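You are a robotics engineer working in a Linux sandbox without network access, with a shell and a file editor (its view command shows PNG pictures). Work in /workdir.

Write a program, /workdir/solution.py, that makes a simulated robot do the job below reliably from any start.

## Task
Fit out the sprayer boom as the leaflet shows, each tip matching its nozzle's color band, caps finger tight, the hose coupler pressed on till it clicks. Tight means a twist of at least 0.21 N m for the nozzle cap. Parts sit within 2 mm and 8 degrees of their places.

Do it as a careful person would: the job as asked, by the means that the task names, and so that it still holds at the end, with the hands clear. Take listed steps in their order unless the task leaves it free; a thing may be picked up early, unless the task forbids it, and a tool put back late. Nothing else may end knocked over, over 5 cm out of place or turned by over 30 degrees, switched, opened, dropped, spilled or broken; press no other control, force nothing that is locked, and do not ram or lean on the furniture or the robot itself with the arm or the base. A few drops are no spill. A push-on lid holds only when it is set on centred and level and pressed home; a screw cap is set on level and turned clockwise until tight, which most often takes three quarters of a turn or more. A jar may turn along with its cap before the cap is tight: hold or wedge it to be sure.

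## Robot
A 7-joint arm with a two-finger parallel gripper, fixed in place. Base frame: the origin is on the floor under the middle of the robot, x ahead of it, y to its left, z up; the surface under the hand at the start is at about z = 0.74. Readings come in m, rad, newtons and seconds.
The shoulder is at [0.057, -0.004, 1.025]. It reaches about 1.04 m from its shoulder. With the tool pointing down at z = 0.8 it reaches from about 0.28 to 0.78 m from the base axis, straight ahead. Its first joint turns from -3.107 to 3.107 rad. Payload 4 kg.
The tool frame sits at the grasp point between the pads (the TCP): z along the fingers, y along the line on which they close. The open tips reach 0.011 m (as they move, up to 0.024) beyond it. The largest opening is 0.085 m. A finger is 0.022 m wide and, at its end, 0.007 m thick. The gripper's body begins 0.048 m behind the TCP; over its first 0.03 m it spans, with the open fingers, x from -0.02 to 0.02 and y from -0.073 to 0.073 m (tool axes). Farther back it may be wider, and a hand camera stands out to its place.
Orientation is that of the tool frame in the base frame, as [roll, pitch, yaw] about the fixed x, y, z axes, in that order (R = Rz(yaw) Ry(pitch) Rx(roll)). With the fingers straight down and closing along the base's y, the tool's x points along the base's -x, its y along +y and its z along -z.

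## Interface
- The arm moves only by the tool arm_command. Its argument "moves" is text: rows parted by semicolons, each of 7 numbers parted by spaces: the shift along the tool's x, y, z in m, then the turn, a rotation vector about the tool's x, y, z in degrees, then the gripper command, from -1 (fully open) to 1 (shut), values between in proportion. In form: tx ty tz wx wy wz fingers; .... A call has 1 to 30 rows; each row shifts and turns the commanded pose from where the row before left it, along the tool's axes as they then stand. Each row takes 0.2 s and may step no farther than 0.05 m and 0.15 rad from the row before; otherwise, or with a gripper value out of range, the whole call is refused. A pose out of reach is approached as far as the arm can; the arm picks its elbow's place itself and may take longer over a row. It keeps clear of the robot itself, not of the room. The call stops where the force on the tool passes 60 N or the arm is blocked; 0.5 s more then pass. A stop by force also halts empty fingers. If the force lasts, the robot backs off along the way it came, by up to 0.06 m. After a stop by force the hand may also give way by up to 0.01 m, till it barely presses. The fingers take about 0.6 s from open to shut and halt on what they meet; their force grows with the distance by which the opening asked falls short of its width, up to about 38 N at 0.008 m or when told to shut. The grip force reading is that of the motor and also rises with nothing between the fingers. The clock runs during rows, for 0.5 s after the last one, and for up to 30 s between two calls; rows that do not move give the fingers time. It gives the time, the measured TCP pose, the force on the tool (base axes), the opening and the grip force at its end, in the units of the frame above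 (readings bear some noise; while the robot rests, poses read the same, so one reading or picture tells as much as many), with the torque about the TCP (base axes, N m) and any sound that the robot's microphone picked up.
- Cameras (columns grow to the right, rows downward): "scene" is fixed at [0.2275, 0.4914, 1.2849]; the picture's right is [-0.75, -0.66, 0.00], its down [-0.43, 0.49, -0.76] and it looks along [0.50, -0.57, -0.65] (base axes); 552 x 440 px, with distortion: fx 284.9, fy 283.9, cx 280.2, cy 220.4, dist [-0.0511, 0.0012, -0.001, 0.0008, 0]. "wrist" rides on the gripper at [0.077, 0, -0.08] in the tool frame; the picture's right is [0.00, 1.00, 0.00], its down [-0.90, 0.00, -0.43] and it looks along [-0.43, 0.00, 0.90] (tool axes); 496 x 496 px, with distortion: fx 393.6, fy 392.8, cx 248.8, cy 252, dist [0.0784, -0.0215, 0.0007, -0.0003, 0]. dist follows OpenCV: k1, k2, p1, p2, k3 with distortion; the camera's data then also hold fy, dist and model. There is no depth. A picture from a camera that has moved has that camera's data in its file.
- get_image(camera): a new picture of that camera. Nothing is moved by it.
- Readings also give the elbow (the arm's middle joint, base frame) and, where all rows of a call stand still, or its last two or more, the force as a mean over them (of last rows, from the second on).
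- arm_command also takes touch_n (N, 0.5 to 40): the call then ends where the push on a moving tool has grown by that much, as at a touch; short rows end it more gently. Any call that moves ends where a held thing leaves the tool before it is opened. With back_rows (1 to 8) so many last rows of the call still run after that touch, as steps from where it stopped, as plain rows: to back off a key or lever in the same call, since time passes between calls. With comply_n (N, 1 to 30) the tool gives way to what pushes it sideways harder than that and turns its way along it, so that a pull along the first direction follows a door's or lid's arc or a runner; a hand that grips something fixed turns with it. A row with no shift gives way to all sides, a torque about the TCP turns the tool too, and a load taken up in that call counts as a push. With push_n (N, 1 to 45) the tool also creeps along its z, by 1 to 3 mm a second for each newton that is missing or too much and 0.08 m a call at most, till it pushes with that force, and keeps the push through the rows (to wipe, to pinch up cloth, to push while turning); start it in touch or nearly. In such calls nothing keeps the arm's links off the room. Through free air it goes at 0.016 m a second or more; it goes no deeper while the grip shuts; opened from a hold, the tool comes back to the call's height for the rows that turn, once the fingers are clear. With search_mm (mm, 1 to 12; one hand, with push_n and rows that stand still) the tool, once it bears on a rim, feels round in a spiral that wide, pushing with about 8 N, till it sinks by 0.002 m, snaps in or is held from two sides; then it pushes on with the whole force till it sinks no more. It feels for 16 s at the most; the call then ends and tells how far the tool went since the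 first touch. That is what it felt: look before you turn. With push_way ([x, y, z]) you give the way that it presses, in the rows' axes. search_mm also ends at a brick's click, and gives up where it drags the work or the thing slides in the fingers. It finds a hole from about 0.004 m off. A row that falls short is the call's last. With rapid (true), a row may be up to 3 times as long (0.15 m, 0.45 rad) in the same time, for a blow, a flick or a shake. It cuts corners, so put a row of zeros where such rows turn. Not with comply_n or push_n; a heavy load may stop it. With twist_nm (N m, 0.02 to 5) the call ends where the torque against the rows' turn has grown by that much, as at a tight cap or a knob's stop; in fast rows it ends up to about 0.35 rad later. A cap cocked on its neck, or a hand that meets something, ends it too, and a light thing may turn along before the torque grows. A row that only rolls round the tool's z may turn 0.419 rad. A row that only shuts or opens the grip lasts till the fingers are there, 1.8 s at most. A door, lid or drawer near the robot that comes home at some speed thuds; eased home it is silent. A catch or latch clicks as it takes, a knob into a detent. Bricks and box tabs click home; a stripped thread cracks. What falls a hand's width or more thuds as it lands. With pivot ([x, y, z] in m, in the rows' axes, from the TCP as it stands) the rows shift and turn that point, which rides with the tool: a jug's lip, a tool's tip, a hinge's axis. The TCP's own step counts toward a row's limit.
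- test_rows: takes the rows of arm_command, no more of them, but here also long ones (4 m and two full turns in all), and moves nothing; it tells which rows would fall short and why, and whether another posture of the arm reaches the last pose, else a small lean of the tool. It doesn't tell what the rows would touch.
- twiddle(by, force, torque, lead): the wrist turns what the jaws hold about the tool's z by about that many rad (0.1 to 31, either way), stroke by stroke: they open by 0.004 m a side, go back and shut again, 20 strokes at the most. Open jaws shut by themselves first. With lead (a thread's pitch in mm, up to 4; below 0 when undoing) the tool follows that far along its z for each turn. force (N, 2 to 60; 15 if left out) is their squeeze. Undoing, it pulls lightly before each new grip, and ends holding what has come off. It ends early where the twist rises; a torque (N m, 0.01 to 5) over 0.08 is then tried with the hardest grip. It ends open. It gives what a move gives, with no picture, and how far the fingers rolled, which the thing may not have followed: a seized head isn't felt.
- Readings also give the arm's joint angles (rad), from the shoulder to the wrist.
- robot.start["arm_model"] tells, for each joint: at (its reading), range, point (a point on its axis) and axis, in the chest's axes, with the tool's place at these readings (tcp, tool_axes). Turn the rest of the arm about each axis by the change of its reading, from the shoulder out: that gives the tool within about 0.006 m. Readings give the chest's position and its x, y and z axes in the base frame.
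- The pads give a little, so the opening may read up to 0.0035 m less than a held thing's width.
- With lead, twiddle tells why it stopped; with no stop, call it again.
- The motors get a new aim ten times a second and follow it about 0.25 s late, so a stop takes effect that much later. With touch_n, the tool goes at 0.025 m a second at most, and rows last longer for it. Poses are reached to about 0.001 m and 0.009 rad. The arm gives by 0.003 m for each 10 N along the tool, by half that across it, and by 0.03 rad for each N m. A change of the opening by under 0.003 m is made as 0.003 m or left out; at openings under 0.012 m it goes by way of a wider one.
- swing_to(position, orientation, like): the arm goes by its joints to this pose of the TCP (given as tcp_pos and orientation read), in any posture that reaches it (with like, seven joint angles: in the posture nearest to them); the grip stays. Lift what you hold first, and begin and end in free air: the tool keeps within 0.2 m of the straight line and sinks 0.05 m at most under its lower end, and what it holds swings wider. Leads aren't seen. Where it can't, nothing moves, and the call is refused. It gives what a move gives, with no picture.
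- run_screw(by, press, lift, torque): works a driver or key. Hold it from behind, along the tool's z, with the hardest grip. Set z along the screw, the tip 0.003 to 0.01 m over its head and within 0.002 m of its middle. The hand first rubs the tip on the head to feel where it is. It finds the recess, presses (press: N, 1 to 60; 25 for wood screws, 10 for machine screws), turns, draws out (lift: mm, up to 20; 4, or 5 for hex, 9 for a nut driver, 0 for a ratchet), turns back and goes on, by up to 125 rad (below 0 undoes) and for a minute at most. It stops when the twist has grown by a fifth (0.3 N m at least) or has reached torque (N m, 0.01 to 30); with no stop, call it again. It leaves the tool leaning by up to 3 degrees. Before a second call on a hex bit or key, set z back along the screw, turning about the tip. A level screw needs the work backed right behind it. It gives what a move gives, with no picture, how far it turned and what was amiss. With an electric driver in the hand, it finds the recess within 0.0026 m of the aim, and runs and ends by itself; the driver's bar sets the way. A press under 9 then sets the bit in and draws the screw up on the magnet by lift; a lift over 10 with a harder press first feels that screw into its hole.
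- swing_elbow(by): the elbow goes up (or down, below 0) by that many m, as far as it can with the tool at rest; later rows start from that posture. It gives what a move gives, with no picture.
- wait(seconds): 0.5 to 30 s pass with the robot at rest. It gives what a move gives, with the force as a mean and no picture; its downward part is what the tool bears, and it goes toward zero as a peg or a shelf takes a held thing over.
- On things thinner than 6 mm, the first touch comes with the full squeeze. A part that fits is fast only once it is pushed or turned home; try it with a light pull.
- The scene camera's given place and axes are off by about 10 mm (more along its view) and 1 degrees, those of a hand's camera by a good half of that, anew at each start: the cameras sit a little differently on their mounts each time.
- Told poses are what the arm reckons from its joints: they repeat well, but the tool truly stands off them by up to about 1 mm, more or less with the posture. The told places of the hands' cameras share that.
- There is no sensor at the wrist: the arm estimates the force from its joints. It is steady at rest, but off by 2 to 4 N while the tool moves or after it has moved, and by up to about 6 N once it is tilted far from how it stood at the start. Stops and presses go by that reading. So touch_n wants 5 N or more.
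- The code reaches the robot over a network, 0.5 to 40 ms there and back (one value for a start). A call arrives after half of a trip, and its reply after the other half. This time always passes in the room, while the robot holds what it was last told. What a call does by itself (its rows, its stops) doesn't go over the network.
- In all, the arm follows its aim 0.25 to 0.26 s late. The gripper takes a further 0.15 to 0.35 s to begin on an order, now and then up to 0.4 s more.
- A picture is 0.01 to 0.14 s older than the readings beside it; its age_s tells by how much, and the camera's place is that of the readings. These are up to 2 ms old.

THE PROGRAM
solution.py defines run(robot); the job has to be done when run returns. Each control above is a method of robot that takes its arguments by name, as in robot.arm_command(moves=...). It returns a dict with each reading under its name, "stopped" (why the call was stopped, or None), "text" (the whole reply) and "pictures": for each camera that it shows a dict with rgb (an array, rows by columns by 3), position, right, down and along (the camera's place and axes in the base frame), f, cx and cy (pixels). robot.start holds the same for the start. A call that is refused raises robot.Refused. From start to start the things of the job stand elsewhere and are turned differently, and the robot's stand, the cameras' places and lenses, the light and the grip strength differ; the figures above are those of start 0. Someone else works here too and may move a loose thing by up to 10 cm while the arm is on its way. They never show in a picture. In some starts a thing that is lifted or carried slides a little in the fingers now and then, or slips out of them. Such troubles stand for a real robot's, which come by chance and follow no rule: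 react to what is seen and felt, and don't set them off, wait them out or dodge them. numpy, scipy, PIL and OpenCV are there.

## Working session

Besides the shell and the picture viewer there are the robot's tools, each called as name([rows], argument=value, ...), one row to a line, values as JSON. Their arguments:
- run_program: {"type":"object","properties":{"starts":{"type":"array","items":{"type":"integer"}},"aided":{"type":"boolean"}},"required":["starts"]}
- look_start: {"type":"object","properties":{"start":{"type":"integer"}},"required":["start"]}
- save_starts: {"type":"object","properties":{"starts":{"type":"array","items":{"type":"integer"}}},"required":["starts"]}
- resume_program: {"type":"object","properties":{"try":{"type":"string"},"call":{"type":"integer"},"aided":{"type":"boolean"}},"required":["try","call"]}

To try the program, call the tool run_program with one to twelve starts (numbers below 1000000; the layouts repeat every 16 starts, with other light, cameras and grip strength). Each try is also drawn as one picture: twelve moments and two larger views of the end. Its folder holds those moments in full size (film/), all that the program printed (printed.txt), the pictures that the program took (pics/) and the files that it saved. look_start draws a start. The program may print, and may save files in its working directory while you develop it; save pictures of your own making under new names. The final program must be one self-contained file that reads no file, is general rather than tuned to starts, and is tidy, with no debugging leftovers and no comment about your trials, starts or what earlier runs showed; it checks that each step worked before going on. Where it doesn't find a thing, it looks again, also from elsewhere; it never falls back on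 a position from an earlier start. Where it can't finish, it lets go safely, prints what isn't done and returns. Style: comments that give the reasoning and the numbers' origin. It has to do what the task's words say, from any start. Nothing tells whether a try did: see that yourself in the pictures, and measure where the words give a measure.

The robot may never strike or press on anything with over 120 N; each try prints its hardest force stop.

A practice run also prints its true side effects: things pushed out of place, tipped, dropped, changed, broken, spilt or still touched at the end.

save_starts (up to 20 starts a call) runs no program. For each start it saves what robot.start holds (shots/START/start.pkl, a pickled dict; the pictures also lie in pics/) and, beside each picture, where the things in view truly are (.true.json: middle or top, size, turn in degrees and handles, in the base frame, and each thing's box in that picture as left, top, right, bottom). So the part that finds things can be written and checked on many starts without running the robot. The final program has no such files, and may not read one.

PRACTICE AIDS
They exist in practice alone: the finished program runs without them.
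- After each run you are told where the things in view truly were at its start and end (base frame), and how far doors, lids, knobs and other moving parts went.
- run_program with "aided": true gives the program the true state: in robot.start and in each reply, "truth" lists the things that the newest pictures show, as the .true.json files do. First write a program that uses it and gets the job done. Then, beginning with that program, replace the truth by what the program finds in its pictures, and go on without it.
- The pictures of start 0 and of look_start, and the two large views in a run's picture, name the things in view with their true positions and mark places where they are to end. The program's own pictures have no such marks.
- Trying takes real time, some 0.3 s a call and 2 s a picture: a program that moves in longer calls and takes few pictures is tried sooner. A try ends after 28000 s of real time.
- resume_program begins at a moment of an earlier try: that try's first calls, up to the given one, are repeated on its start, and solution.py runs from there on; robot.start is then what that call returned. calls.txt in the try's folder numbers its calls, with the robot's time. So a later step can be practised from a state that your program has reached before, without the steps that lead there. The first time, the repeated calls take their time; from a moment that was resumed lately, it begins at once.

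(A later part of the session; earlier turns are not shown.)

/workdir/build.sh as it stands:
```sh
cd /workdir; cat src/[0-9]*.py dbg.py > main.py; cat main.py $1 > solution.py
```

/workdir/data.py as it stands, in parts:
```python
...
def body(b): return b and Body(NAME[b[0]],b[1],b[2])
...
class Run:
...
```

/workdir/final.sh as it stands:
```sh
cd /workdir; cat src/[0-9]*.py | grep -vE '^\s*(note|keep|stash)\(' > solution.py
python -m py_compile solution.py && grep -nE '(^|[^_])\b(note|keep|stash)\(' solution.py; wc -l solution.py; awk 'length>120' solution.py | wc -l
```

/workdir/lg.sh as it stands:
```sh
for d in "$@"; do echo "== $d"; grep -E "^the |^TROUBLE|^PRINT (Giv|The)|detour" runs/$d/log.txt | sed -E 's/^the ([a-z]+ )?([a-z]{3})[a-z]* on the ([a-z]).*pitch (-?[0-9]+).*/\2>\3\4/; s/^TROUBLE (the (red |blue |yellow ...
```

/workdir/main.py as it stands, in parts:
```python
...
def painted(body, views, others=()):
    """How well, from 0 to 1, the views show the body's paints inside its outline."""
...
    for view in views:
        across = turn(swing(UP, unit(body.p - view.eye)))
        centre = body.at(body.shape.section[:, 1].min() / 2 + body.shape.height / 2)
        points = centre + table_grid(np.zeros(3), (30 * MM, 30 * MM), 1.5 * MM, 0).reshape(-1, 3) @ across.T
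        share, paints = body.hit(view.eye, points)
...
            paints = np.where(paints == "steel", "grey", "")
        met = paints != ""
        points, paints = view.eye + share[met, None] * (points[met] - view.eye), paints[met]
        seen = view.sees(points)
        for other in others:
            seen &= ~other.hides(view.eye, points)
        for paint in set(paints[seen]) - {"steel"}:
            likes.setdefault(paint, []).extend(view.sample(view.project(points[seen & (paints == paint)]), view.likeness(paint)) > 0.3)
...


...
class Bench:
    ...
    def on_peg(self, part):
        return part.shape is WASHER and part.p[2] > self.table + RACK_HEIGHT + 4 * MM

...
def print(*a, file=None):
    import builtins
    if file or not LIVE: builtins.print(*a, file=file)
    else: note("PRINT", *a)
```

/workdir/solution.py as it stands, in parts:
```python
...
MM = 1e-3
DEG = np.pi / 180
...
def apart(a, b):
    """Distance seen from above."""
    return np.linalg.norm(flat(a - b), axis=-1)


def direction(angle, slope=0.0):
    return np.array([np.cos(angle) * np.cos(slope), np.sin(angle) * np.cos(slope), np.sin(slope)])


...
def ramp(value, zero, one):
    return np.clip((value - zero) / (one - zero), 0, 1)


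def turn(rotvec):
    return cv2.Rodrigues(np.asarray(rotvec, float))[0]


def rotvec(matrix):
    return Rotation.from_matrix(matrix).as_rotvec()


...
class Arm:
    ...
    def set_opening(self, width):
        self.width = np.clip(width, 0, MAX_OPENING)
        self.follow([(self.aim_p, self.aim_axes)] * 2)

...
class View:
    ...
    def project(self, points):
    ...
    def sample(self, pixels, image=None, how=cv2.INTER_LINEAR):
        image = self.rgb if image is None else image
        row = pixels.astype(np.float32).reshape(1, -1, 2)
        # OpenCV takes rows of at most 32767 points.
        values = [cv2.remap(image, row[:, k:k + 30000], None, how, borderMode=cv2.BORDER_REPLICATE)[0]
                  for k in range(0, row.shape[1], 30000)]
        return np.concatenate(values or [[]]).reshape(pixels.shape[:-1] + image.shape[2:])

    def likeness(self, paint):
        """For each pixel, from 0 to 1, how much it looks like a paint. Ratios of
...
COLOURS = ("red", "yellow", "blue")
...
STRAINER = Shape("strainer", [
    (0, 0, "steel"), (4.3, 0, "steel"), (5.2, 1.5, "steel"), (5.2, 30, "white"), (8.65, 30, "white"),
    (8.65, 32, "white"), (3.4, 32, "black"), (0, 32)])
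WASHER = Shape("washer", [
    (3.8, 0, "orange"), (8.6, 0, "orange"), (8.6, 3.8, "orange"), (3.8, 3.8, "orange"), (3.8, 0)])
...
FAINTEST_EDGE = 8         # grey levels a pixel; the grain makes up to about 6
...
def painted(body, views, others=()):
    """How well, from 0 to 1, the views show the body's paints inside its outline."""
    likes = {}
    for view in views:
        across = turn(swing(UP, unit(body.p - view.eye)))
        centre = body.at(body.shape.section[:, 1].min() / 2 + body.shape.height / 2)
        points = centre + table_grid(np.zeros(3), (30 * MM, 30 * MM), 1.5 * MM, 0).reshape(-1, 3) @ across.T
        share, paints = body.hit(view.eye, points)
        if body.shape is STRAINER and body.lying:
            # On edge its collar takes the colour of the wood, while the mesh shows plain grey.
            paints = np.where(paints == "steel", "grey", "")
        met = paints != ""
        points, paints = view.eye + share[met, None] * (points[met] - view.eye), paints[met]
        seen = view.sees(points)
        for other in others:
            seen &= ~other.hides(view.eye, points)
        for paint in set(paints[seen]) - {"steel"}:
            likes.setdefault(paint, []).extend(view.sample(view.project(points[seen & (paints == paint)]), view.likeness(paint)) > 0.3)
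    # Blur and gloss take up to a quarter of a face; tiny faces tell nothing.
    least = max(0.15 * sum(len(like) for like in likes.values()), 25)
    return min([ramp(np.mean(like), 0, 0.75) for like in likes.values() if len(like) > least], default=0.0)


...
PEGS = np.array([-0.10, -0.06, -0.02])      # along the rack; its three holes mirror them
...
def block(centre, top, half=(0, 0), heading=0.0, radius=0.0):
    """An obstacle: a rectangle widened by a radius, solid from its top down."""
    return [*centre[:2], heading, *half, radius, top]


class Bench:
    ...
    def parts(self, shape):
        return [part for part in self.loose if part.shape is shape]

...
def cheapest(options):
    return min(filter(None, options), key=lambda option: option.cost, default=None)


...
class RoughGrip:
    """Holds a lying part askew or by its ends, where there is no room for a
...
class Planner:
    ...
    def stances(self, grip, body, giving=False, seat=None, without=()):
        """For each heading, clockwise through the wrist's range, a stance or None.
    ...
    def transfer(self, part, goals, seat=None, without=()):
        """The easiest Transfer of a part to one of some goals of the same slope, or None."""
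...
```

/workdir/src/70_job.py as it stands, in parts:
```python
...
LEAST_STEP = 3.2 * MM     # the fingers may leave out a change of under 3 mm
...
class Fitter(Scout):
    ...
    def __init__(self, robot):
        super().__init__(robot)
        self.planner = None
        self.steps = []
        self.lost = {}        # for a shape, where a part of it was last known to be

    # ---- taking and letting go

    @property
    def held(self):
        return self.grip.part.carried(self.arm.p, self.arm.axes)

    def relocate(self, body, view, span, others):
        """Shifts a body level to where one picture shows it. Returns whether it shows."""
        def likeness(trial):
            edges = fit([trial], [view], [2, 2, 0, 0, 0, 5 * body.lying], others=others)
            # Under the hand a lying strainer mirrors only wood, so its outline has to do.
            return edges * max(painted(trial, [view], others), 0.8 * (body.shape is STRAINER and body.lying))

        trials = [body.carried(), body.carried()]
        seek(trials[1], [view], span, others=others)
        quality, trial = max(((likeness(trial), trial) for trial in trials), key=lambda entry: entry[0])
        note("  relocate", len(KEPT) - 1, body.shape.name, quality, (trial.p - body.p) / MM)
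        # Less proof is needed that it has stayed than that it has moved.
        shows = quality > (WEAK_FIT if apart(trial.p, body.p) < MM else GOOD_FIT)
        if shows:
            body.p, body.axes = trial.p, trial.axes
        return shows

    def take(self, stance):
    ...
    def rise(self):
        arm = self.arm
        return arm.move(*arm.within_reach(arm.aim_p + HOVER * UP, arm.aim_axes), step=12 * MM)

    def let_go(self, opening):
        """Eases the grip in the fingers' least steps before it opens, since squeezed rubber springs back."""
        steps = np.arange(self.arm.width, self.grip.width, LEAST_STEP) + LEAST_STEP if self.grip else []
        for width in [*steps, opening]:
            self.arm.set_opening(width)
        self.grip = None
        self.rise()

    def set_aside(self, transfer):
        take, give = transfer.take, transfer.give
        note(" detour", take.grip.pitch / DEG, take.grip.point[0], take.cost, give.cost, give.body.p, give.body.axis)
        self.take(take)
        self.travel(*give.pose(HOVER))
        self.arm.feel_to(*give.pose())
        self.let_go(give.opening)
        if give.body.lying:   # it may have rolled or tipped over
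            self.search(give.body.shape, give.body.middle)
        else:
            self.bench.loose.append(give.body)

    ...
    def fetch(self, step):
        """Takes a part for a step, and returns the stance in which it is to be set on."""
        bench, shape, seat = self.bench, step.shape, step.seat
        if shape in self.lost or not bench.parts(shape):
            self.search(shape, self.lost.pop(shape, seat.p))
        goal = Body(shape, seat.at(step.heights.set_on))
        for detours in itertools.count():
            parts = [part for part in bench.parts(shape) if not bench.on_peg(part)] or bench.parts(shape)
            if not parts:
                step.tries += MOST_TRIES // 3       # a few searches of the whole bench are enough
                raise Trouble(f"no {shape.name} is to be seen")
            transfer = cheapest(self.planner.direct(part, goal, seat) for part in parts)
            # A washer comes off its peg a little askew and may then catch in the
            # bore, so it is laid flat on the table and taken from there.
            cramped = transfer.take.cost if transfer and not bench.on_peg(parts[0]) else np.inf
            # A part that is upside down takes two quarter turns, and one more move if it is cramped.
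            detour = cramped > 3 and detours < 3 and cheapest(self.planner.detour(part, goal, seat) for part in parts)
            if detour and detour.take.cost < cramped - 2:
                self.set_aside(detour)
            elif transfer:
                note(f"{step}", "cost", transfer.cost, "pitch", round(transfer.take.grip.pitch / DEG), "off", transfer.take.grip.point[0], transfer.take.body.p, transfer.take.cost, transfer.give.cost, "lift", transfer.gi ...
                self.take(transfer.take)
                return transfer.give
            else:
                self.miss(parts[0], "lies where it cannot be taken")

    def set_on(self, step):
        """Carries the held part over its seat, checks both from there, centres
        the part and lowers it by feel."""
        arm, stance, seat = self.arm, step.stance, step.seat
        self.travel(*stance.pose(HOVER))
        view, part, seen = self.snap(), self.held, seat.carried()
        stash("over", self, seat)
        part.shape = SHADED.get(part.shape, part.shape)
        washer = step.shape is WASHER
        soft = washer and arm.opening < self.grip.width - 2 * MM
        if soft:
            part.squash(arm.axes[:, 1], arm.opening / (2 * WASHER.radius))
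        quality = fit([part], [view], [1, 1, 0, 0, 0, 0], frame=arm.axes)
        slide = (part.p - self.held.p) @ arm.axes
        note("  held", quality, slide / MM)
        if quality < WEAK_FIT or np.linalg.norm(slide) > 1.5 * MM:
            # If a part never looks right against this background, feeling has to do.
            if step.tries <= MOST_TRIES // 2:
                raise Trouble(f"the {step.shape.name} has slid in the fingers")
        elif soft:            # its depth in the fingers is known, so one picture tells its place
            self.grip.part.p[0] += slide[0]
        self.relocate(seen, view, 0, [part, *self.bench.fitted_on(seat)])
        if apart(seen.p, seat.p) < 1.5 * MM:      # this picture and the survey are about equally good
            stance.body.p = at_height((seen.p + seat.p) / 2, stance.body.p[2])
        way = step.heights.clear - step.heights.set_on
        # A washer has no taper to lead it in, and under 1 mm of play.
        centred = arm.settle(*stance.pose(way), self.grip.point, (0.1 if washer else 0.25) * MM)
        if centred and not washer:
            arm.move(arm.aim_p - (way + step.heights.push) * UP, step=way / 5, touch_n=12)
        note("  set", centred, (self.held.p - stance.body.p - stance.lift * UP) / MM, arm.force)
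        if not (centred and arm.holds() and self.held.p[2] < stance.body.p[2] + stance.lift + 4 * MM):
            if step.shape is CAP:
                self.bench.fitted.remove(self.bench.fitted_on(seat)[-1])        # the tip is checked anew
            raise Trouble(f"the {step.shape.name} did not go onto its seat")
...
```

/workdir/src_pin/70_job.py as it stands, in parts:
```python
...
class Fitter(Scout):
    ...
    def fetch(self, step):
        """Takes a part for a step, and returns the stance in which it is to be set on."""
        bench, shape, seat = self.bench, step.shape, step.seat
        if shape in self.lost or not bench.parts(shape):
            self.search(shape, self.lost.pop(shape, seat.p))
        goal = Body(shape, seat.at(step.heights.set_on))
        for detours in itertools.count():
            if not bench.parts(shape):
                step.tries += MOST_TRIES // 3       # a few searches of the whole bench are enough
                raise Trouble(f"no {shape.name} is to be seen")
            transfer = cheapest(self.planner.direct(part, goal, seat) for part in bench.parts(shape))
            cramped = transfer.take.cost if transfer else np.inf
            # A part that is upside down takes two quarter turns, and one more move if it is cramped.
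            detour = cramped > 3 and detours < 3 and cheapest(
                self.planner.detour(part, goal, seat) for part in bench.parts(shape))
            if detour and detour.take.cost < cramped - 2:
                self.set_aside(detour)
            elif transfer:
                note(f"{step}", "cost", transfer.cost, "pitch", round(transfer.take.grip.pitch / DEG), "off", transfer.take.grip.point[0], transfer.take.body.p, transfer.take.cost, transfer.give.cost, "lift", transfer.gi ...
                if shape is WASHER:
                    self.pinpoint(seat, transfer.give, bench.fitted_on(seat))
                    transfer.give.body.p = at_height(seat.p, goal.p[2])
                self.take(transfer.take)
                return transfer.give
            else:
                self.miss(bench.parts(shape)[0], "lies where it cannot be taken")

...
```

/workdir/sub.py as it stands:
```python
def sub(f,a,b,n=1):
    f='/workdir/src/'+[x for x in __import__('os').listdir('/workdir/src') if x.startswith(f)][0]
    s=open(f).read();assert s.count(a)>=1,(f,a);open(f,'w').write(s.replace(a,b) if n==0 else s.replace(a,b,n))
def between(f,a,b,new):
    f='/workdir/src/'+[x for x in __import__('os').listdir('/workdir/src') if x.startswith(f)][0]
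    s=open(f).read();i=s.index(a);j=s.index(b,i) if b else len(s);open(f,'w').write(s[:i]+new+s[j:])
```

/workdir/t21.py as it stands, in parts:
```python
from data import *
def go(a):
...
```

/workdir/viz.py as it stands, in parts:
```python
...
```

View /workdir/v/c.png

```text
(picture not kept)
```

```bash
cd /workdir && python - <<'E'
from sub import *
sub('37','''    likes = {}
    for view in views:
        across = turn(swing''','''    likes, mesh = {}, body.shape is STRAINER and body.lying
    for view in views:
        across = turn(swing''')
sub('37','''        if body.shape is STRAINER and body.lying:
            # On edge its collar takes the colour of the wood, while the mesh shows plain grey.
''','''        if mesh:              # on edge, a strainer's collar takes the colour of the wood
''')
sub('37','''    # Blur and gloss take up to a quarter of a face; tiny faces tell nothing.
    least = max(0.15 * sum(len(like) for like in likes.values()), 25)
    return min([ramp(np.mean(like), 0, 0.75) for like in likes.values() if len(like) > least], default=0.0)''',
'''    # Blur and gloss take up to a quarter of a face, and half of the mesh mirrors
    # the wood. Tiny faces tell nothing.
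    full, least = 0.45 if mesh else 0.75, max(0.15 * sum(len(like) for like in likes.values()), 25)
    return min([ramp(np.mean(like), 0, full) for like in likes.values() if len(like) > least], default=0.0)''')
E
sh build.sh; cp fallback_054.py solution.py; timeout 560 python t21.py
```

```text
027_start1 24 [1.0, 1.0, 1.0] [((1.6), 7)] [0.519, 0.572, 0.904] 5
027_start1 84 [1.0, 1.0, 1.0] [((1.1), 2), ((144.8), 116)] [0.603, 0.644, 0.867] 5
027_start1 101 [1.0, 1.0, 1.0] [((0.7), 1)] [0.08, 0.623, 0.875] 2
027_start1 105 [1.0, 1.0, 1.0] [((0.6), 2)] [0.619, 0.667, 0.862] 2
027_start10 24 [1.0, 1.0, 1.0] [((1.3), 1)] [0.394, 0.403, 0.816] 4
027_start10 31 [1.0, 1.0, 1.0] [((1.3), 3)] [0.662, 0.682, 0.718] 6
027_start10 44 [1.0, 1.0, 1.0] [((1.8), 10)] [0.683, 0.683, 0.706] 3
027_start10 72 [1.0, 1.0] [((1.3), 1)] [0.444, 0.533, 0.835] 6
027_start11 137 [1.0, 1.0, 1.0] [((1.7), 2)] [0.557, 0.557, 0.586] 7
027_start11 156 [1.0, 1.0] [((0.8), 3)] [0.424, 0.454, 0.797] 2
027_start11 243 [1.0, 1.0, 0.94] [] [0.401, 0.402, 0.405] 4
027_start11 289 [1.0, 1.0] [] [0.394, 0.411, 0.472] 2
027_start13 24 [1.0, 1.0, 1.0] [((0.9), 1)] [0.0, 0.0, 0.764] 4
028_start23 38 [1.0, 1.0, 1.0] [((0.5), 1), ((81.2), 126)] [0.547, 0.607, 0.894] 4
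028_start26 38 [1.0, 1.0, 1.0] [((0.4), 1)] [0.403, 0.405, 0.844] 4
```

```bash
cd /workdir && grep -nE "NOZ|TROUBLE|^the washer|set |held" runs/060_start701/log.txt | tail -14 | cut -c1-200; python - <<'E'
from data import *
r=Run('060_start701')
last=None
for i,k in enumerate(r.kept):
    w=[(t['centre'],t['tilt']) for t in k['truth'] or [] if 'washer' in t['name'] and 'rack' not in t['name']]
    if w!=last: print(i,w,k['who'][:2])
    last=w
E
tail -c 1500 runs/060_start701/printed.txt
```

```text
54:  set True [-0.2385  0.0907  0.1655] [-1.8 -0.2 -0.2]
56:the washer on the blue nozzle cost 0.317 pitch 0 off 0.000 [0.5697 0.21   0.7668] 0.050 0.267 lift 0.800 slope 90
60:  held 0.974 [-0.2333  0.0146  0.    ]
63:  set True [-0.1724  0.1144  0.8576] [-0.1 -0.9  0.1]
64:NOZ tilt1 z0.832 o17.1 [2, 0] ([0, 0, -4], 0) 0.806 38
66:the washer on the yellow nozzle cost 0.310 pitch 0 off 0.000 [0.57   0.1702 0.7668] 0.044 0.267 lift 0.800 slope 90
70:  held 1.000 [-0.2128 -0.0136  0.    ]
73:  set True [ 0.0019 -0.133   0.4821] [-0.3  1.  -0.8]
74:NOZ tilt1 z0.831 o17.1 [None, -1] None 0.806 43
79:TROUBLE nudged
83:TROUBLE the washer is not on its seat
99:TROUBLE no washer is to be seen
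105:TROUBLE no washer is to be seen
124:TROUBLE no washer is to be seen
0 [([0.57, 0.25, 0.769], 0), ([0.57, 0.21, 0.769], 0), ([0.57, 0.17, 0.769], 0)] ['look', '<genexpr>']
25 [([0.69, 0.29, 0.881], 2), ([0.57, 0.21, 0.769], 0), ([0.57, 0.17, 0.769], 0)] ['set_on', 'do']
26 [([0.69, 0.29, 0.832], 2), ([0.57, 0.21, 0.769], 0), ([0.57, 0.17, 0.769], 0)] ['let_go', 'do']
27 [([0.69, 0.291, 0.824], 0), ([0.57, 0.21, 0.769], 0), ([0.57, 0.17, 0.769], 0)] ['let_go', 'do']
36 [([0.69, 0.291, 0.824], 0), ([0.691, -0.09, 0.881], 1), ([0.57, 0.17, 0.769], 0)] ['set_on', 'do']
37 [([0.69, 0.291, 0.824], 0), ([0.69, -0.09, 0.832], 1), ([0.57, 0.17, 0.769], 0)] ['let_go', 'do']
38 [([0.69, 0.291, 0.824], 0), ([0.69, -0.09, 0.824], 0), ([0.57, 0.17, 0.769], 0)] ['let_go', 'do']
41 [([0.69, 0.291, 0.824], 0), ([0.69, -0.09, 0.824], 0), ([0.69, 0.101, 0.88], 1)] ['set_on', 'do']
42 [([0.69, 0.291, 0.824], 0), ([0.69, -0.09, 0.824], 0), ([0.69, 0.1, 0.831], 1)] ['let_go', 'do']
43 [([0.69, 0.291, 0.824], 0), ([0.69, -0.09, 0.824], 0), ([0.192, 0.029, 0.054], 90)] ['let_go', 'do']
```

```bash
cd /workdir && python - <<'E'
from sub import *
sub('37','0.45 if mesh','0.55 if mesh')
sub('37','and half of the mesh mirrors\n    # the wood.','and nearly half of the mesh\n    # mirrors the wood.')
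sub('70','''            # A washer comes off its peg a little askew and may then catch in the
            # bore, so it is laid flat on the table and taken from there.
            cramped = transfer.take.cost if transfer and not bench.on_peg(parts[0]) else np.inf
''','''            cramped = transfer.take.cost if transfer else np.inf
''')
between('70','    def let_go(self, opening):','    def set_aside','''    def let_go(self, opening):
        """Opens at once, so that the part leaves both pads together. A squashed
        washer springs back slowly, so there the fingers ease off step by step."""
        steps = np.arange(self.arm.width, self.grip.width, LEAST_STEP) + LEAST_STEP if self.squashed else []
        for width in [*steps, opening]:
            self.arm.set_opening(width)
        self.grip = None
        self.rise()

''')
sub('70','''    def relocate(self, body''','''    @property
    def squashed(self):
        return self.grip and self.grip.part.shape is WASHER and self.arm.opening < self.grip.width - 2 * MM

    def relocate(self, body''')
sub('70','''        washer = step.shape is WASHER
        soft = washer and arm.opening < self.grip.width - 2 * MM
        if soft:
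''','''        if self.squashed:
''')
sub('70','''        elif soft:            # its depth''','''        elif self.squashed:   # its depth''')
sub('70','''        way = step.heights.clear - step.heights.set_on
''','''        way, washer = step.heights.clear - step.heights.set_on, step.shape is WASHER
''')
E
sh build.sh; cp fallback_054.py solution.py; timeout 500 python t21.py | cut -c1-120; cat src/[0-9]*.py | grep -vE '^\s*(note|keep|stash)\(' | awk 'length>120'; head -30 fallback_054.py; sed -n '/def let_go/,/def set_aside/p' src_old3/70_job.py
```

```text
027_start1 24 [1.0, 1.0, 1.0] [((1.6), 7)] [0.519, 0.572, 0.904] 5
027_start1 84 [1.0, 1.0, 1.0] [((1.1), 2), ((144.8), 116)] [0.603, 0.644, 0.867] 5
027_start1 101 [1.0, 1.0, 1.0] [((0.7), 1)] [0.066, 0.623, 0.875] 2
027_start1 105 [1.0, 1.0, 1.0] [((0.6), 2)] [0.619, 0.667, 0.862] 2
027_start10 24 [1.0, 1.0, 1.0] [((1.3), 1)] [0.363, 0.363, 0.816] 3
027_start10 31 [1.0, 1.0, 1.0] [((1.3), 3)] [0.662, 0.682, 0.718] 5
027_start10 44 [1.0, 1.0, 1.0] [((1.8), 10)] [0.683, 0.683, 0.706] 2
027_start10 72 [1.0, 1.0] [((1.3), 1)] [0.444, 0.533, 0.835] 6
027_start11 137 [1.0, 1.0, 1.0] [((1.7), 2)] [0.557, 0.557, 0.586] 7
027_start11 156 [1.0, 1.0] [((0.8), 3)] [0.424, 0.454, 0.797] 2
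027_start11 243 [1.0, 1.0, 0.77] [] [0.401, 0.402, 0.405] 4
027_start11 289 [1.0, 1.0] [] [0.394, 0.411, 0.472] 2
027_start13 24 [1.0, 1.0, 1.0] [((0.9), 1)] [0.0, 0.0, 0.764] 4
028_start23 38 [1.0, 1.0, 1.0] [((0.5), 1), ((81.2), 126)] [0.535, 0.607, 0.894] 4
028_start26 38 [1.0, 1.0, 1.0] [((0.4), 1)] [0.403, 0.405, 0.844] 4
        return np.linalg.norm(self.p - self.aim_p) < 1.5 * MM and np.linalg.norm(rotvec(self.axes.T @ self.aim_axes)) < 0.012
            np.where(contrast > FAINTEST_EDGE, ((view.project(body.p + points @ body.axes.T) - pixels) * normals).sum(axis=1), 9)
            likes.setdefault(paint, []).extend(view.sample(view.project(points[seen & (paints == paint)]), view.likeness(paint)) > 0.3)
        order = max(itertools.permutations(COLOURS), key=lambda order: sum(tries[key][0] for key in zip((-1, 0, 1), order)))
            blocks += [block(self.rack[0] + peg * direction(self.rack[1]), self.table + 32 * MM, radius=6 * MM) for peg in PEGS
                    yield 2 + cost + abs(pitch) / (15 * DEG) + abs(np.sin(2 * skew)), RoughGrip(part, pitch, offset, skew)
            give = cheapest(stance for goal in goals for stance in self.stances(grip, goal, True, seat, [part, *without]))
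import collections
import contextlib
import functools
import itertools
import weakref

import cv2
import numpy as np
from scipy import ndimage
from scipy.optimize import least_squares
from scipy.spatial.transform import Rotation

MM = 1e-3
DEG = np.pi / 180
TURN = 2 * np.pi
UP = np.array([0.0, 0.0, 1.0])
TABLE_Z = 0.74            # as given; refined from the pictures of the boom
MAX_OPENING = 85 * MM


class Trouble(Exception):
    """A step that could not be done."""


# ---------------------------------------------------------------- geometry

def unit(v):
    return v / np.maximum(np.linalg.norm(v, axis=-1, keepdims=True), 1e-12)


    def let_go(self, opening):
        """Eases the grip before it opens, since squeezed rubber springs back."""
        for width in [*(self.arm.opening + np.array([-0.7, 2.5]) * MM if self.grip else ()), opening]:
            self.arm.set_opening(width)
        self.grip = None
        self.rise()

    def set_aside(self, transfer):
```

```bash
cd /workdir && python - <<'E'
from sub import *
sub('20','''        return np.linalg.norm(self.p - self.aim_p) < 1.5 * MM and np.linalg.norm(rotvec(self.axes.T @ self.aim_axes)) < 0.012''',
'''        return (np.linalg.norm(self.p - self.aim_p) < 1.5 * MM
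                and np.linalg.norm(rotvec(self.axes.T @ self.aim_axes)) < 0.012)''')
sub('37','''            np.where(contrast > FAINTEST_EDGE, ((view.project(body.p + points @ body.axes.T) - pixels) * normals).sum(axis=1), 9)
''','''            np.where(contrast > FAINTEST_EDGE,
                     ((view.project(body.p + points @ body.axes.T) - pixels) * normals).sum(axis=1), 9)
''')
sub('37','''            likes.setdefault(paint, []).extend(view.sample(view.project(points[seen & (paints == paint)]), view.likeness(paint)) > 0.3)
''','''            pixels = view.project(points[seen & (paints == paint)])
            likes.setdefault(paint, []).extend(view.sample(pixels, view.likeness(paint)) > 0.3)
''')
sub('50','''        order = max(itertools.permutations(COLOURS), key=lambda order: sum(tries[key][0] for key in zip((-1, 0, 1), order)))
''','''        order = max(itertools.permutations(COLOURS),
                    key=lambda order: sum(tries[key][0] for key in zip((-1, 0, 1), order)))
''')
sub('50','''            blocks += [block(self.rack[0] + peg * direction(self.rack[1]), self.table + 32 * MM, radius=6 * MM) for peg in PEGS
                       if all(apart(self.rack[0] + peg * direction(self.rack[1]), part.p) > 5 * MM for part in without)]
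''','''            pegs = self.rack[0] + np.outer(PEGS, direction(self.rack[1]))
            blocks += [block(peg, self.table + 32 * MM, radius=6 * MM) for peg in pegs
                       if all(apart(peg, part.p) > 5 * MM for part in without)]
''')
sub('60','''                    yield 2 + cost + abs(pitch) / (15 * DEG) + abs(np.sin(2 * skew)), RoughGrip(part, pitch, offset, skew)
''','''                    grip = RoughGrip(part, pitch, offset, skew)
                    yield 2 + cost + abs(pitch) / (15 * DEG) + abs(np.sin(2 * skew)), grip
''')
sub('60','''            give = cheapest(stance for goal in goals for stance in self.stances(grip, goal, True, seat, [part, *without]))
''','''            give = cheapest(stance for goal in goals
                            for stance in self.stances(grip, goal, True, seat, [part, *without]))
''')
sub('10','import collections\n','''"""Fits out the sprayer boom: a strainer, a washer, the matching tip and a cap
on each nozzle, then the hose coupler on the inlet.

The hand's camera surveys the bench, and models of the round parts are fitted to
its pictures. Each part is looked at again before it is taken and before it is
set on, and is checked on its seat: by sight, by the cap's twist or by the
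coupler's click. A part that was moved or has slipped is sought and fitted anew.
"""

import collections
''')
E
sh final.sh; cp solution.py cand_061.py; sh build.sh
```

```text
1838 solution.py
0
```

run_program(starts=[1000,1001,1002,1003,1004,1005,1006,1007,1008,1009,1010,1011])

```text
start 1000: the program ran to its end; ended at 1212 s after 535 calls; force stops 0; side effects: none; picture: runs/061_start1000/film.png
truly, at the start (base frame, m): nozzle strainer middle [0.598, 0.331, 0.756], turned 125.0 degrees; red spray tip middle [0.435, -0.009, 0.748], turned -44.0 degrees; nozzle strainer middle [0.434, 0.406, 0.756], turned -22.0 degrees; yellow spray tip middle [0.461, 0.207, 0.748], turned 108.0 degrees; nozzle strainer middle [0.61, 0.252, 0.764], turned -30.0 degrees; nozzle cap middle [0.547, -0.002, 0.748], turned -1.0 degrees; nozzle cap middle [0.457, 0.278, 0.748], turned -133.0 degrees; nozzle cap middle [0.502, -0.08, 0.748], turned -128.0 degrees; hose coupler middle [0.544, 0.104, 0.755], turned -131.0 degrees
truly, at the end (base frame, m): red spray tip middle [0.64, 0.44, 0.834], turned -26.0 degrees; yellow spray tip middle [0.64, 0.25, 0.834], turned 93.0 degrees; blue spray tip middle [0.64, 0.06, 0.834], turned 5.0 degrees; nozzle cap middle [0.64, 0.06, 0.824], turned -43.0 degrees; nozzle cap middle [0.64, 0.44, 0.824], turned 149.0 degrees; nozzle cap middle [0.64, 0.25, 0.824], turned -149.0 degrees; hose coupler middle [0.64, 0.155, 0.821], turned -107.0 degrees; nozzle rack middle [0.52, 0.42, 0.756], turned -90.0 degrees; leaflet middle [0.863, 0.255, 0.873], turned -83.0 degrees

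start 1001: the program ran to its end; ended at 2243 s after 965 calls; force stops 0; side effects: none; picture: runs/061_start1001/film.png
truly, at the start (base frame, m): red spray tip middle [0.362, 0.079, 0.748], turned -131.0 degrees; nozzle strainer middle [0.489, 0.137, 0.756], turned -76.0 degrees; nozzle strainer middle [0.388, 0.451, 0.756], turned 52.0 degrees; blue spray tip middle [0.659, 0.232, 0.748], turned -44.0 degrees; nozzle cap middle [0.448, 0.089, 0.748], turned -68.0 degrees; nozzle cap middle [0.458, 0.001, 0.748], turned -31.0 degrees; nozzle cap middle [0.379, 0.002, 0.748], turned 90.0 degrees; hose coupler middle [0.356, 0.317, 0.755], turned -95.0 degrees; leaflet middle [0.827, 0.112, 0.873], turned -97.0 degrees
truly, at the end (base frame, m): red spray tip middle [0.59, 0.39, 0.834], turned -116.0 degrees; yellow spray tip middle [0.59, 0.2, 0.834], turned 15.0 degrees; blue spray tip middle [0.59, 0.01, 0.834], turned -97.0 degrees; nozzle cap middle [0.59, 0.39, 0.824], turned -96.0 degrees; nozzle cap middle [0.59, 0.2, 0.824], turned -52.0 degrees; nozzle cap middle [0.59, 0.01, 0.824], turned 15.0 degrees; hose coupler middle [0.59, 0.105, 0.821], turned 135.0 degrees; nozzle rack middle [0.464, 0.381, 0.756], turned -89.0 degrees; leaflet middle [0.827, 0.112, 0.873], turned -97.0 degrees

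start 1002: the program ran to its end; ended at 1224 s after 519 calls; force stops 0; side effects: none; picture: runs/061_start1002/film.png
truly, at the start (base frame, m): nozzle strainer middle [0.671, 0.412, 0.756], turned 72.0 degrees; sealing washer middle [0.476, 0.251, 0.769], turned -85.0 degrees; red spray tip middle [0.356, -0.052, 0.748], turned 98.0 degrees; nozzle strainer middle [0.352, 0.254, 0.756], turned -26.0 degrees; sealing washer middle [0.479, 0.211, 0.769], turned -85.0 degrees; yellow spray tip middle [0.487, 0.076, 0.748], turned 158.0 degrees; nozzle strainer middle [0.373, 0.194, 0.756], turned 74.0 degrees; sealing washer middle [0.483, 0.172, 0.769], turned -85.0 degrees; blue spray tip middle [0.534, 0.339, 0.748], turned 167.0 degrees; nozzle cap middle [0.36, 0.06, 0.748], turned -177.0 degrees; nozzle cap middle [0.613, -0.147, 0.748], turned -142.0 degrees; nozzle cap middle [0.436, -0.164, 0.748], turned 144.0 degrees; hose coupler middle [0.488, -0.025, 0.755], turned 36.0 degrees; bump knob middle [0.41, -0.42, 0.751], turned -90.0 degrees
truly, at the end (base frame, m): red spray tip middle [0.589, 0.34, 0.834], turned 130.0 degrees; yellow spray tip middle [0.59, 0.15, 0.834], turned 154.0 degrees; blue spray tip middle [0.59, -0.04, 0.834], turned -14.0 degrees; nozzle cap middle [0.59, -0.04, 0.824], turned 133.0 degrees; nozzle cap middle [0.59, 0.15, 0.824], turned -168.0 degrees; nozzle cap middle [0.59, 0.34, 0.824], turned 153.0 degrees; hose coupler middle [0.59, 0.055, 0.821], turned 121.0 degrees; nozzle rack middle [0.474, 0.271, 0.756], turned -85.0 degrees; leaflet middle [0.809, 0.271, 0.873], turned -92.0 degrees

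start 1003: the program ran to its end; ended at 1521 s after 664 calls; force stops 0; side effects: none; picture: runs/061_start1003/film.png
truly, at the start (base frame, m): nozzle strainer middle [0.659, 0.45, 0.756], turned -179.0 degrees; sealing washer middle [0.631, 0.367, 0.769], turned -87.0 degrees; red spray tip middle [0.689, 0.294, 0.748], turned 14.0 degrees; nozzle strainer middle [0.5, 0.398, 0.756], turned -43.0 degrees; sealing washer middle [0.633, 0.327, 0.769], turned -87.0 degrees; yellow spray tip middle [0.554, -0.004, 0.748], turned 151.0 degrees; nozzle strainer middle [0.654, 0.139, 0.756], turned -46.0 degrees; sealing washer middle [0.635, 0.287, 0.769], turned -87.0 degrees; blue spray tip middle [0.535, 0.062, 0.748], turned 131.0 degrees; nozzle cap middle [0.671, -0.053, 0.748], turned -167.0 degrees; nozzle cap middle [0.527, 0.307, 0.748], turned 45.0 degrees; nozzle cap middle [0.511, 0.127, 0.748], turned 122.0 degrees; hose coupler middle [0.637, 0.196, 0.755], turned -95.0 degrees; nozzle rack middle [0.63, 0.387, 0.756], turned -87.0 degrees
truly, at the end (base frame, m): red spray tip middle [0.74, 0.39, 0.834], turned 34.0 degrees; yellow spray tip middle [0.74, 0.2, 0.834], turned 156.0 degrees; blue spray tip middle [0.74, 0.01, 0.834], turned 118.0 degrees; nozzle cap middle [0.74, 0.2, 0.824], turned 131.0 degrees; nozzle cap middle [0.74, 0.01, 0.824], turned -65.0 degrees; nozzle cap middle [0.74, 0.39, 0.824], turned 36.0 degrees; hose coupler middle [0.74, 0.105, 0.821], turned -126.0 degrees; nozzle rack middle [0.63, 0.387, 0.756], turned -87.0 degrees; leaflet middle [0.958, 0.203, 0.873], turned -107.0 degrees

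start 1004: the program ran to its end; ended at 1062 s after 451 calls; force stops 0; side effects: none; picture: runs/061_start1004/film.png
truly, at the start (base frame, m): nozzle strainer middle [0.387, -0.39, 0.756], turned 154.0 degrees; sealing washer middle [0.323, -0.473, 0.769], turned 179.0 degrees; red spray tip middle [0.232, -0.413, 0.748], turned -160.0 degrees; nozzle strainer middle [0.267, -0.571, 0.764], turned 163.0 degrees; sealing washer middle [0.283, -0.472, 0.769], turned 179.0 degrees; yellow spray tip middle [-0.045, -0.459, 0.748], turned 39.0 degrees; nozzle strainer middle [0.271, -0.534, 0.756], turned -75.0 degrees; sealing washer middle [0.243, -0.472, 0.769], turned 179.0 degrees; blue spray tip middle [0.314, -0.342, 0.748], turned -26.0 degrees; nozzle cap middle [0.319, -0.538, 0.748], turned 175.0 degrees; nozzle cap middle [0.157, -0.498, 0.748], turned 80.0 degrees; nozzle cap middle [0.218, -0.362, 0.748], turned 141.0 degrees; hose coupler middle [0.08, -0.433, 0.755], turned 18.0 degrees; bump knob middle [-0.37, -0.41, 0.751], turned 180.0 degrees
truly, at the end (base frame, m): red spray tip middle [0.389, -0.59, 0.834], turned -161.0 degrees; yellow spray tip middle [0.2, -0.59, 0.834], turned 56.0 degrees; blue spray tip middle [0.01, -0.59, 0.834], turned -81.0 degrees; nozzle cap middle [0.2, -0.59, 0.824], turned 120.0 degrees; nozzle cap middle [0.01, -0.59, 0.824], turned 35.0 degrees; nozzle cap middle [0.39, -0.59, 0.824], turned 75.0 degrees; hose coupler middle [0.105, -0.59, 0.821], turned 145.0 degrees; nozzle rack middle [0.343, -0.474, 0.756], turned 179.0 degrees; leaflet middle [0.098, -0.78, 0.873], turned 170.0 degrees

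start 1005: the program ran to its end; ended at 1050 s after 464 calls; force stops 0; side effects: none; picture: runs/061_start1005/film.png
truly, at the start (base frame, m): nozzle strainer middle [0.446, 0.415, 0.756], turned 168.0 degrees; sealing washer middle [0.57, 0.25, 0.769], turned -90.0 degrees; red spray tip middle [0.576, 0.116, 0.748], turned -145.0 degrees; nozzle strainer middle [0.768, 0.157, 0.756], turned -27.0 degrees; sealing washer middle [0.57, 0.21, 0.769], turned -90.0 degrees; yellow spray tip middle [0.465, 0.191, 0.748], turned -83.0 degrees; nozzle strainer middle [0.666, 0.421, 0.756], turned -131.0 degrees; sealing washer middle [0.57, 0.17, 0.769], turned -90.0 degrees; blue spray tip middle [0.594, 0.024, 0.748], turned 32.0 degrees; nozzle cap middle [0.634, 0.214, 0.748], turned -163.0 degrees; nozzle cap middle [0.605, -0.03, 0.748], turned -164.0 degrees; nozzle cap middle [0.533, -0.035, 0.748], turned -172.0 degrees; hose coupler middle [0.624, -0.173, 0.755], turned -94.0 degrees; nozzle rack middle [0.57, 0.27, 0.756], turned -90.0 degrees
truly, at the end (base frame, m): red spray tip middle [0.69, 0.291, 0.834], turned 155.0 degrees; yellow spray tip middle [0.69, 0.1, 0.834], turned -108.0 degrees; blue spray tip middle [0.69, -0.09, 0.834], turned 18.0 degrees; nozzle cap middle [0.69, 0.1, 0.824], turned 154.0 degrees; nozzle cap middle [0.69, -0.09, 0.824], turned 141.0 degrees; nozzle cap middle [0.69, 0.29, 0.824], turned 163.0 degrees; hose coupler middle [0.69, 0.005, 0.821], turned 126.0 degrees; nozzle rack middle [0.57, 0.27, 0.756], turned -90.0 degrees; leaflet middle [0.91, 0.113, 0.873], turned -89.0 degrees

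start 1006: the program ran to its end; ended at 1038 s after 459 calls; force stops 0; side effects: none; picture: runs/061_start1006/film.png
truly, at the start (base frame, m): nozzle strainer middle [0.457, 0.311, 0.756], turned -115.0 degrees; sealing washer middle [0.571, 0.247, 0.769], turned -85.0 degrees; nozzle strainer middle [0.635, 0.237, 0.756], turned -35.0 degrees; sealing washer middle [0.574, 0.207, 0.769], turned -85.0 degrees; yellow spray tip middle [0.466, 0.253, 0.748], turned 69.0 degrees; nozzle strainer middle [0.62, -0.048, 0.756], turned -172.0 degrees; sealing washer middle [0.577, 0.167, 0.769], turned -85.0 degrees; blue spray tip middle [0.572, 0.035, 0.748], turned -27.0 degrees; nozzle cap middle [0.477, -0.112, 0.748], turned 103.0 degrees; nozzle cap middle [0.506, 0.022, 0.748], turned 1.0 degrees; nozzle cap middle [0.542, -0.047, 0.748], turned 103.0 degrees; hose coupler middle [0.477, -0.047, 0.755], turned 9.0 degrees; nozzle rack middle [0.569, 0.267, 0.756], turned -85.0 degrees
truly, at the end (base frame, m): red spray tip middle [0.69, 0.29, 0.834], turned 100.0 degrees; yellow spray tip middle [0.69, 0.1, 0.834], turned 40.0 degrees; blue spray tip middle [0.69, -0.089, 0.834], turned -42.0 degrees; nozzle cap middle [0.69, 0.1, 0.824], turned 110.0 degrees; nozzle cap middle [0.69, -0.09, 0.824], turned -82.0 degrees; nozzle cap middle [0.69, 0.29, 0.824], turned 71.0 degrees; hose coupler middle [0.69, 0.005, 0.821], turned 112.0 degrees; nozzle rack middle [0.569, 0.267, 0.756], turned -85.0 degrees; leaflet middle [0.906, 0.155, 0.873], turned -90.0 degrees

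start 1007: the program ran to its end; ended at 1239 s after 524 calls; force stops 0; side effects: none; picture: runs/061_start1007/film.png
truly, at the start (base frame, m): nozzle strainer middle [0.604, -0.024, 0.756], turned 31.0 degrees; sealing washer middle [0.554, 0.325, 0.769], turned -93.0 degrees; red spray tip middle [0.49, -0.098, 0.748], turned 53.0 degrees; nozzle strainer middle [0.452, 0.367, 0.756], turned 53.0 degrees; yellow spray tip middle [0.566, 0.069, 0.748], turned -85.0 degrees; nozzle strainer middle [0.561, 0.183, 0.756], turned 69.0 degrees; sealing washer middle [0.549, 0.245, 0.769], turned -93.0 degrees; blue spray tip middle [0.604, 0.029, 0.748], turned -42.0 degrees; nozzle cap middle [0.598, 0.12, 0.748], turned -66.0 degrees; nozzle cap middle [0.468, 0.258, 0.748], turned -16.0 degrees; nozzle cap middle [0.489, 0.047, 0.748], turned -125.0 degrees; hose coupler middle [0.621, -0.148, 0.755], turned -23.0 degrees
truly, at the end (base frame, m): red spray tip middle [0.69, 0.34, 0.834], turned 83.0 degrees; yellow spray tip middle [0.69, 0.15, 0.834], turned -85.0 degrees; blue spray tip middle [0.69, -0.04, 0.834], turned -56.0 degrees; nozzle cap middle [0.69, 0.15, 0.824], turned -88.0 degrees; nozzle cap middle [0.69, 0.34, 0.824], turned -98.0 degrees; nozzle cap middle [0.69, -0.04, 0.824], turned 158.0 degrees; hose coupler middle [0.69, 0.055, 0.821], turned 134.0 degrees; leaflet middle [0.887, 0.148, 0.873], turned -90.0 degrees; nozzle rack middle [0.555, 0.345, 0.756], turned -93.0 degrees

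start 1008: the program ran to its end; ended at 1177 s after 513 calls; force stops 0; side effects: none; picture: runs/061_start1008/film.png
truly, at the start (base frame, m): nozzle strainer middle [0.417, 0.317, 0.756], turned -97.0 degrees; red spray tip middle [0.446, 0.166, 0.748], turned 163.0 degrees; nozzle strainer middle [0.505, 0.018, 0.756], turned -42.0 degrees; yellow spray tip middle [0.466, 0.094, 0.748], turned -65.0 degrees; nozzle strainer middle [0.5, 0.454, 0.756], turned -38.0 degrees; sealing washer middle [0.509, 0.199, 0.769], turned -94.0 degrees; blue spray tip middle [0.518, 0.076, 0.748], turned 118.0 degrees; nozzle cap middle [0.423, -0.03, 0.748], turned -149.0 degrees; nozzle cap middle [0.336, 0.036, 0.748], turned 30.0 degrees; nozzle cap middle [0.364, -0.037, 0.748], turned -162.0 degrees; hose coupler middle [0.402, 0.051, 0.755], turned -171.0 degrees; leaflet middle [0.768, 0.02, 0.873], turned -82.0 degrees
truly, at the end (base frame, m): red spray tip middle [0.59, 0.29, 0.834], turned 155.0 degrees; yellow spray tip middle [0.59, 0.1, 0.834], turned -93.0 degrees; blue spray tip middle [0.59, -0.09, 0.834], turned 25.0 degrees; nozzle cap middle [0.59, 0.29, 0.824], turned 165.0 degrees; nozzle cap middle [0.59, 0.1, 0.824], turned 11.0 degrees; nozzle cap middle [0.59, -0.09, 0.824], turned 135.0 degrees; hose coupler middle [0.59, 0.005, 0.821], turned 117.0 degrees; leaflet middle [0.768, 0.02, 0.873], turned -82.0 degrees; nozzle rack middle [0.515, 0.299, 0.756], turned -94.0 degrees

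start 1009: the program ran to its end; ended at 1200 s after 508 calls; force stops 0; side effects: none; picture: runs/061_start1009/film.png
truly, at the start (base frame, m): nozzle strainer middle [0.333, -0.627, 0.756], turned 90.0 degrees; sealing washer middle [0.402, -0.554, 0.769], turned 178.0 degrees; red spray tip middle [0.267, -0.527, 0.748], turned 99.0 degrees; nozzle strainer middle [0.224, -0.672, 0.764], turned -135.0 degrees; sealing washer middle [0.362, -0.552, 0.769], turned 178.0 degrees; yellow spray tip middle [0.206, -0.547, 0.748], turned 26.0 degrees; nozzle strainer middle [0.495, -0.494, 0.756], turned 14.0 degrees; sealing washer middle [0.322, -0.55, 0.769], turned 178.0 degrees; blue spray tip middle [0.007, -0.63, 0.748], turned -103.0 degrees; nozzle cap middle [0.4, -0.48, 0.748], turned 161.0 degrees; nozzle cap middle [0.01, -0.566, 0.748], turned -151.0 degrees; nozzle cap middle [0.148, -0.5, 0.748], turned -55.0 degrees; hose coupler middle [0.239, -0.611, 0.755], turned 27.0 degrees; nozzle rack middle [0.422, -0.554, 0.756], turned 178.0 degrees
truly, at the end (base frame, m): red spray tip middle [0.44, -0.69, 0.834], turned 53.0 degrees; yellow spray tip middle [0.25, -0.69, 0.834], turned 21.0 degrees; blue spray tip middle [0.06, -0.69, 0.834], turned -106.0 degrees; nozzle cap middle [0.06, -0.69, 0.824], turned 52.0 degrees; nozzle cap middle [0.25, -0.69, 0.824], turned 157.0 degrees; nozzle cap middle [0.44, -0.69, 0.824], turned -123.0 degrees; hose coupler middle [0.155, -0.69, 0.821], turned 38.0 degrees; nozzle rack middle [0.422, -0.554, 0.756], turned 178.0 degrees; leaflet middle [0.333, -0.897, 0.873], turned 177.0 degrees

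start 1010: the program ran to its end; ended at 1281 s after 560 calls; force stops 0; side effects: none; picture: runs/061_start1010/film.png
truly, at the start (base frame, m): nozzle strainer middle [0.478, 0.26, 0.756], turned -36.0 degrees; red spray tip middle [0.52, -0.082, 0.748], turned -172.0 degrees; nozzle strainer middle [0.557, 0.162, 0.756], turned -33.0 degrees; yellow spray tip middle [0.61, -0.038, 0.748], turned -82.0 degrees; nozzle strainer middle [0.493, 0.329, 0.756], turned -11.0 degrees; blue spray tip middle [0.553, -0.133, 0.748], turned -134.0 degrees; nozzle cap middle [0.488, -0.181, 0.748], turned -136.0 degrees; nozzle cap middle [0.484, 0.114, 0.748], turned 13.0 degrees; nozzle cap middle [0.693, -0.207, 0.748], turned 24.0 degrees; hose coupler middle [0.641, 0.108, 0.755], turned 66.0 degrees; bump knob middle [0.51, -0.47, 0.751], turned -90.0 degrees; wound spool middle [0.6, -0.55, 0.765], turned -90.0 degrees
truly, at the end (base frame, m): red spray tip middle [0.69, 0.29, 0.834], turned -160.0 degrees; yellow spray tip middle [0.69, 0.1, 0.834], turned -100.0 degrees; blue spray tip middle [0.69, -0.09, 0.834], turned -135.0 degrees; nozzle cap middle [0.69, -0.09, 0.824], turned 169.0 degrees; nozzle cap middle [0.69, 0.29, 0.824], turned -39.0 degrees; nozzle cap middle [0.69, 0.1, 0.824], turned -4.0 degrees; hose coupler middle [0.69, 0.005, 0.821], turned 134.0 degrees; leaflet middle [0.915, 0.055, 0.873], turned -92.0 degrees; nozzle rack middle [0.617, 0.341, 0.756], turned -108.0 degrees

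start 1011: the program ran to its end; ended at 1131 s after 502 calls; force stops 0; side effects: none; picture: runs/061_start1011/film.png
truly, at the start (base frame, m): nozzle strainer middle [0.719, 0.443, 0.756], turned 19.0 degrees; sealing washer middle [0.646, 0.339, 0.769], turned -96.0 degrees; red spray tip middle [0.634, 0.133, 0.748], turned -163.0 degrees; nozzle strainer middle [0.626, 0.2, 0.756], turned 107.0 degrees; sealing washer middle [0.642, 0.299, 0.769], turned -96.0 degrees; yellow spray tip middle [0.517, 0.254, 0.748], turned 151.0 degrees; nozzle strainer middle [0.543, 0.419, 0.756], turned 114.0 degrees; sealing washer middle [0.638, 0.259, 0.769], turned -96.0 degrees; blue spray tip middle [0.537, 0.012, 0.748], turned -98.0 degrees; nozzle cap middle [0.581, 0.066, 0.748], turned 178.0 degrees; nozzle cap middle [0.554, -0.097, 0.748], turned -163.0 degrees; nozzle cap middle [0.579, 0.13, 0.748], turned -128.0 degrees; hose coupler middle [0.65, -0.162, 0.755], turned 173.0 degrees; nozzle rack middle [0.648, 0.358, 0.756], turned -96.0 degrees
truly, at the end (base frame, m): red spray tip middle [0.74, 0.34, 0.834], turned -157.0 degrees; yellow spray tip middle [0.74, 0.15, 0.834], turned 126.0 degrees; blue spray tip middle [0.74, -0.04, 0.834], turned -112.0 degrees; nozzle cap middle [0.74, 0.15, 0.824], turned 103.0 degrees; nozzle cap middle [0.74, 0.34, 0.824], turned 122.0 degrees; nozzle cap middle [0.74, -0.04, 0.824], turned 135.0 degrees; hose coupler middle [0.74, 0.055, 0.821], turned 130.0 degrees; leaflet middle [0.964, 0.158, 0.873], turned -82.0 degrees; nozzle rack middle [0.648, 0.359, 0.756], turned -96.0 degrees
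```

```bash
cd /workdir; sh lg.sh $(ls runs | grep ^061) | grep -v '^$'
```

```text
== 061_start1000
str>r-10 was>r-10 tip>r-15 cap>r-15 str>b0 str>y-10 was>b0 was>y0 tip>b5 tip>y0 cap>b0 cap>y0 cou>i-55 !slid cou>i0 DONE 
== 061_start1001
str>r0 was>r0 tip>r0 cap>r0 str>b0 str>y0 was>b0 was>y0 !nudged !notin 3xdet !NOGRIP 3xdet !NOGRIP 3xdet !NOGRIP 3xdet was>y0 tip>b0 tip>y0 cap>b0 cap>y0 det cou>i45 DONE 
== 061_start1002
str>r0 was>r0 tip>r0 cap>r0 !pads cap>r0 str>b0 str>y10 was>b0 was>y0 tip>b0 tip>y0 cap>b0 cap>y0 det cou>i-55 DONE 
== 061_start1003
str>r-25 was>r-20 !nudged !notin 2xdet was>r-11 tip>r-15 cap>r-20 str>b-5 str>y-15 was>b-5 was>y-10 tip>b-5 tip>y-10 cap>b-5 cap>y-10 cou>i45 DONE 
== 061_start1004
str>r-5 was>r-5 tip>r-5 cap>r-5 str>b0 str>y-5 was>b0 was>y0 tip>b0 tip>y0 cap>b0 cap>y0 cou>i45 DONE 
== 061_start1005
str>r-5 was>r-5 tip>r-5 cap>r-5 str>b-10 str>y5 was>b0 was>y0 tip>b0 tip>y0 cap>b0 cap>y0 cou>i45 DONE 
== 061_start1006
str>r-5 was>r-5 tip>r-5 cap>r-5 str>b0 str>y0 was>b0 was>y0 tip>b0 tip>y0 cap>b0 cap>y0 cou>i-55 DONE 
== 061_start1007
str>r-10 was>r-10 tip>r-10 cap>r-10 str>b0 str>y0 was>b0 !nudged was>y0 tip>b0 tip>y0 cap>b0 cap>y0 det cou>i45 DONE 
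== 061_start1008
str>r0 was>r0 tip>r0 !pads tip>r0 cap>r0 str>b0 str>y0 was>b0 was>y0 tip>b0 tip>y0 cap>b0 cap>y5 det cou>i45 DONE 
== 061_start1009
str>r-25 was>r-25 tip>r-25 cap>r-25 str>b-5 str>y-5 was>b-5 was>y-10 tip>b-5 tip>y-10 !slid tip>y-10 cap>b-5 cap>y-10 cou>i40 DONE 
== 061_start1010
str>r-5 was>r-5 tip>r-5 !slid tip>r-5 cap>r-5 str>b0 str>y0 was>b0 was>y0 tip>b0 tip>y0 cap>b0 cap>y0 !slid cap>y0 det cou>i45 DONE 
== 061_start1011
str>r-20 was>r-15 tip>r-15 cap>r-20 str>b-5 str>y-20 was>b-5 was>y-5 tip>b-5 tip>y-5 cap>b-5 cap>y-5 cou>i55 DONE 
```

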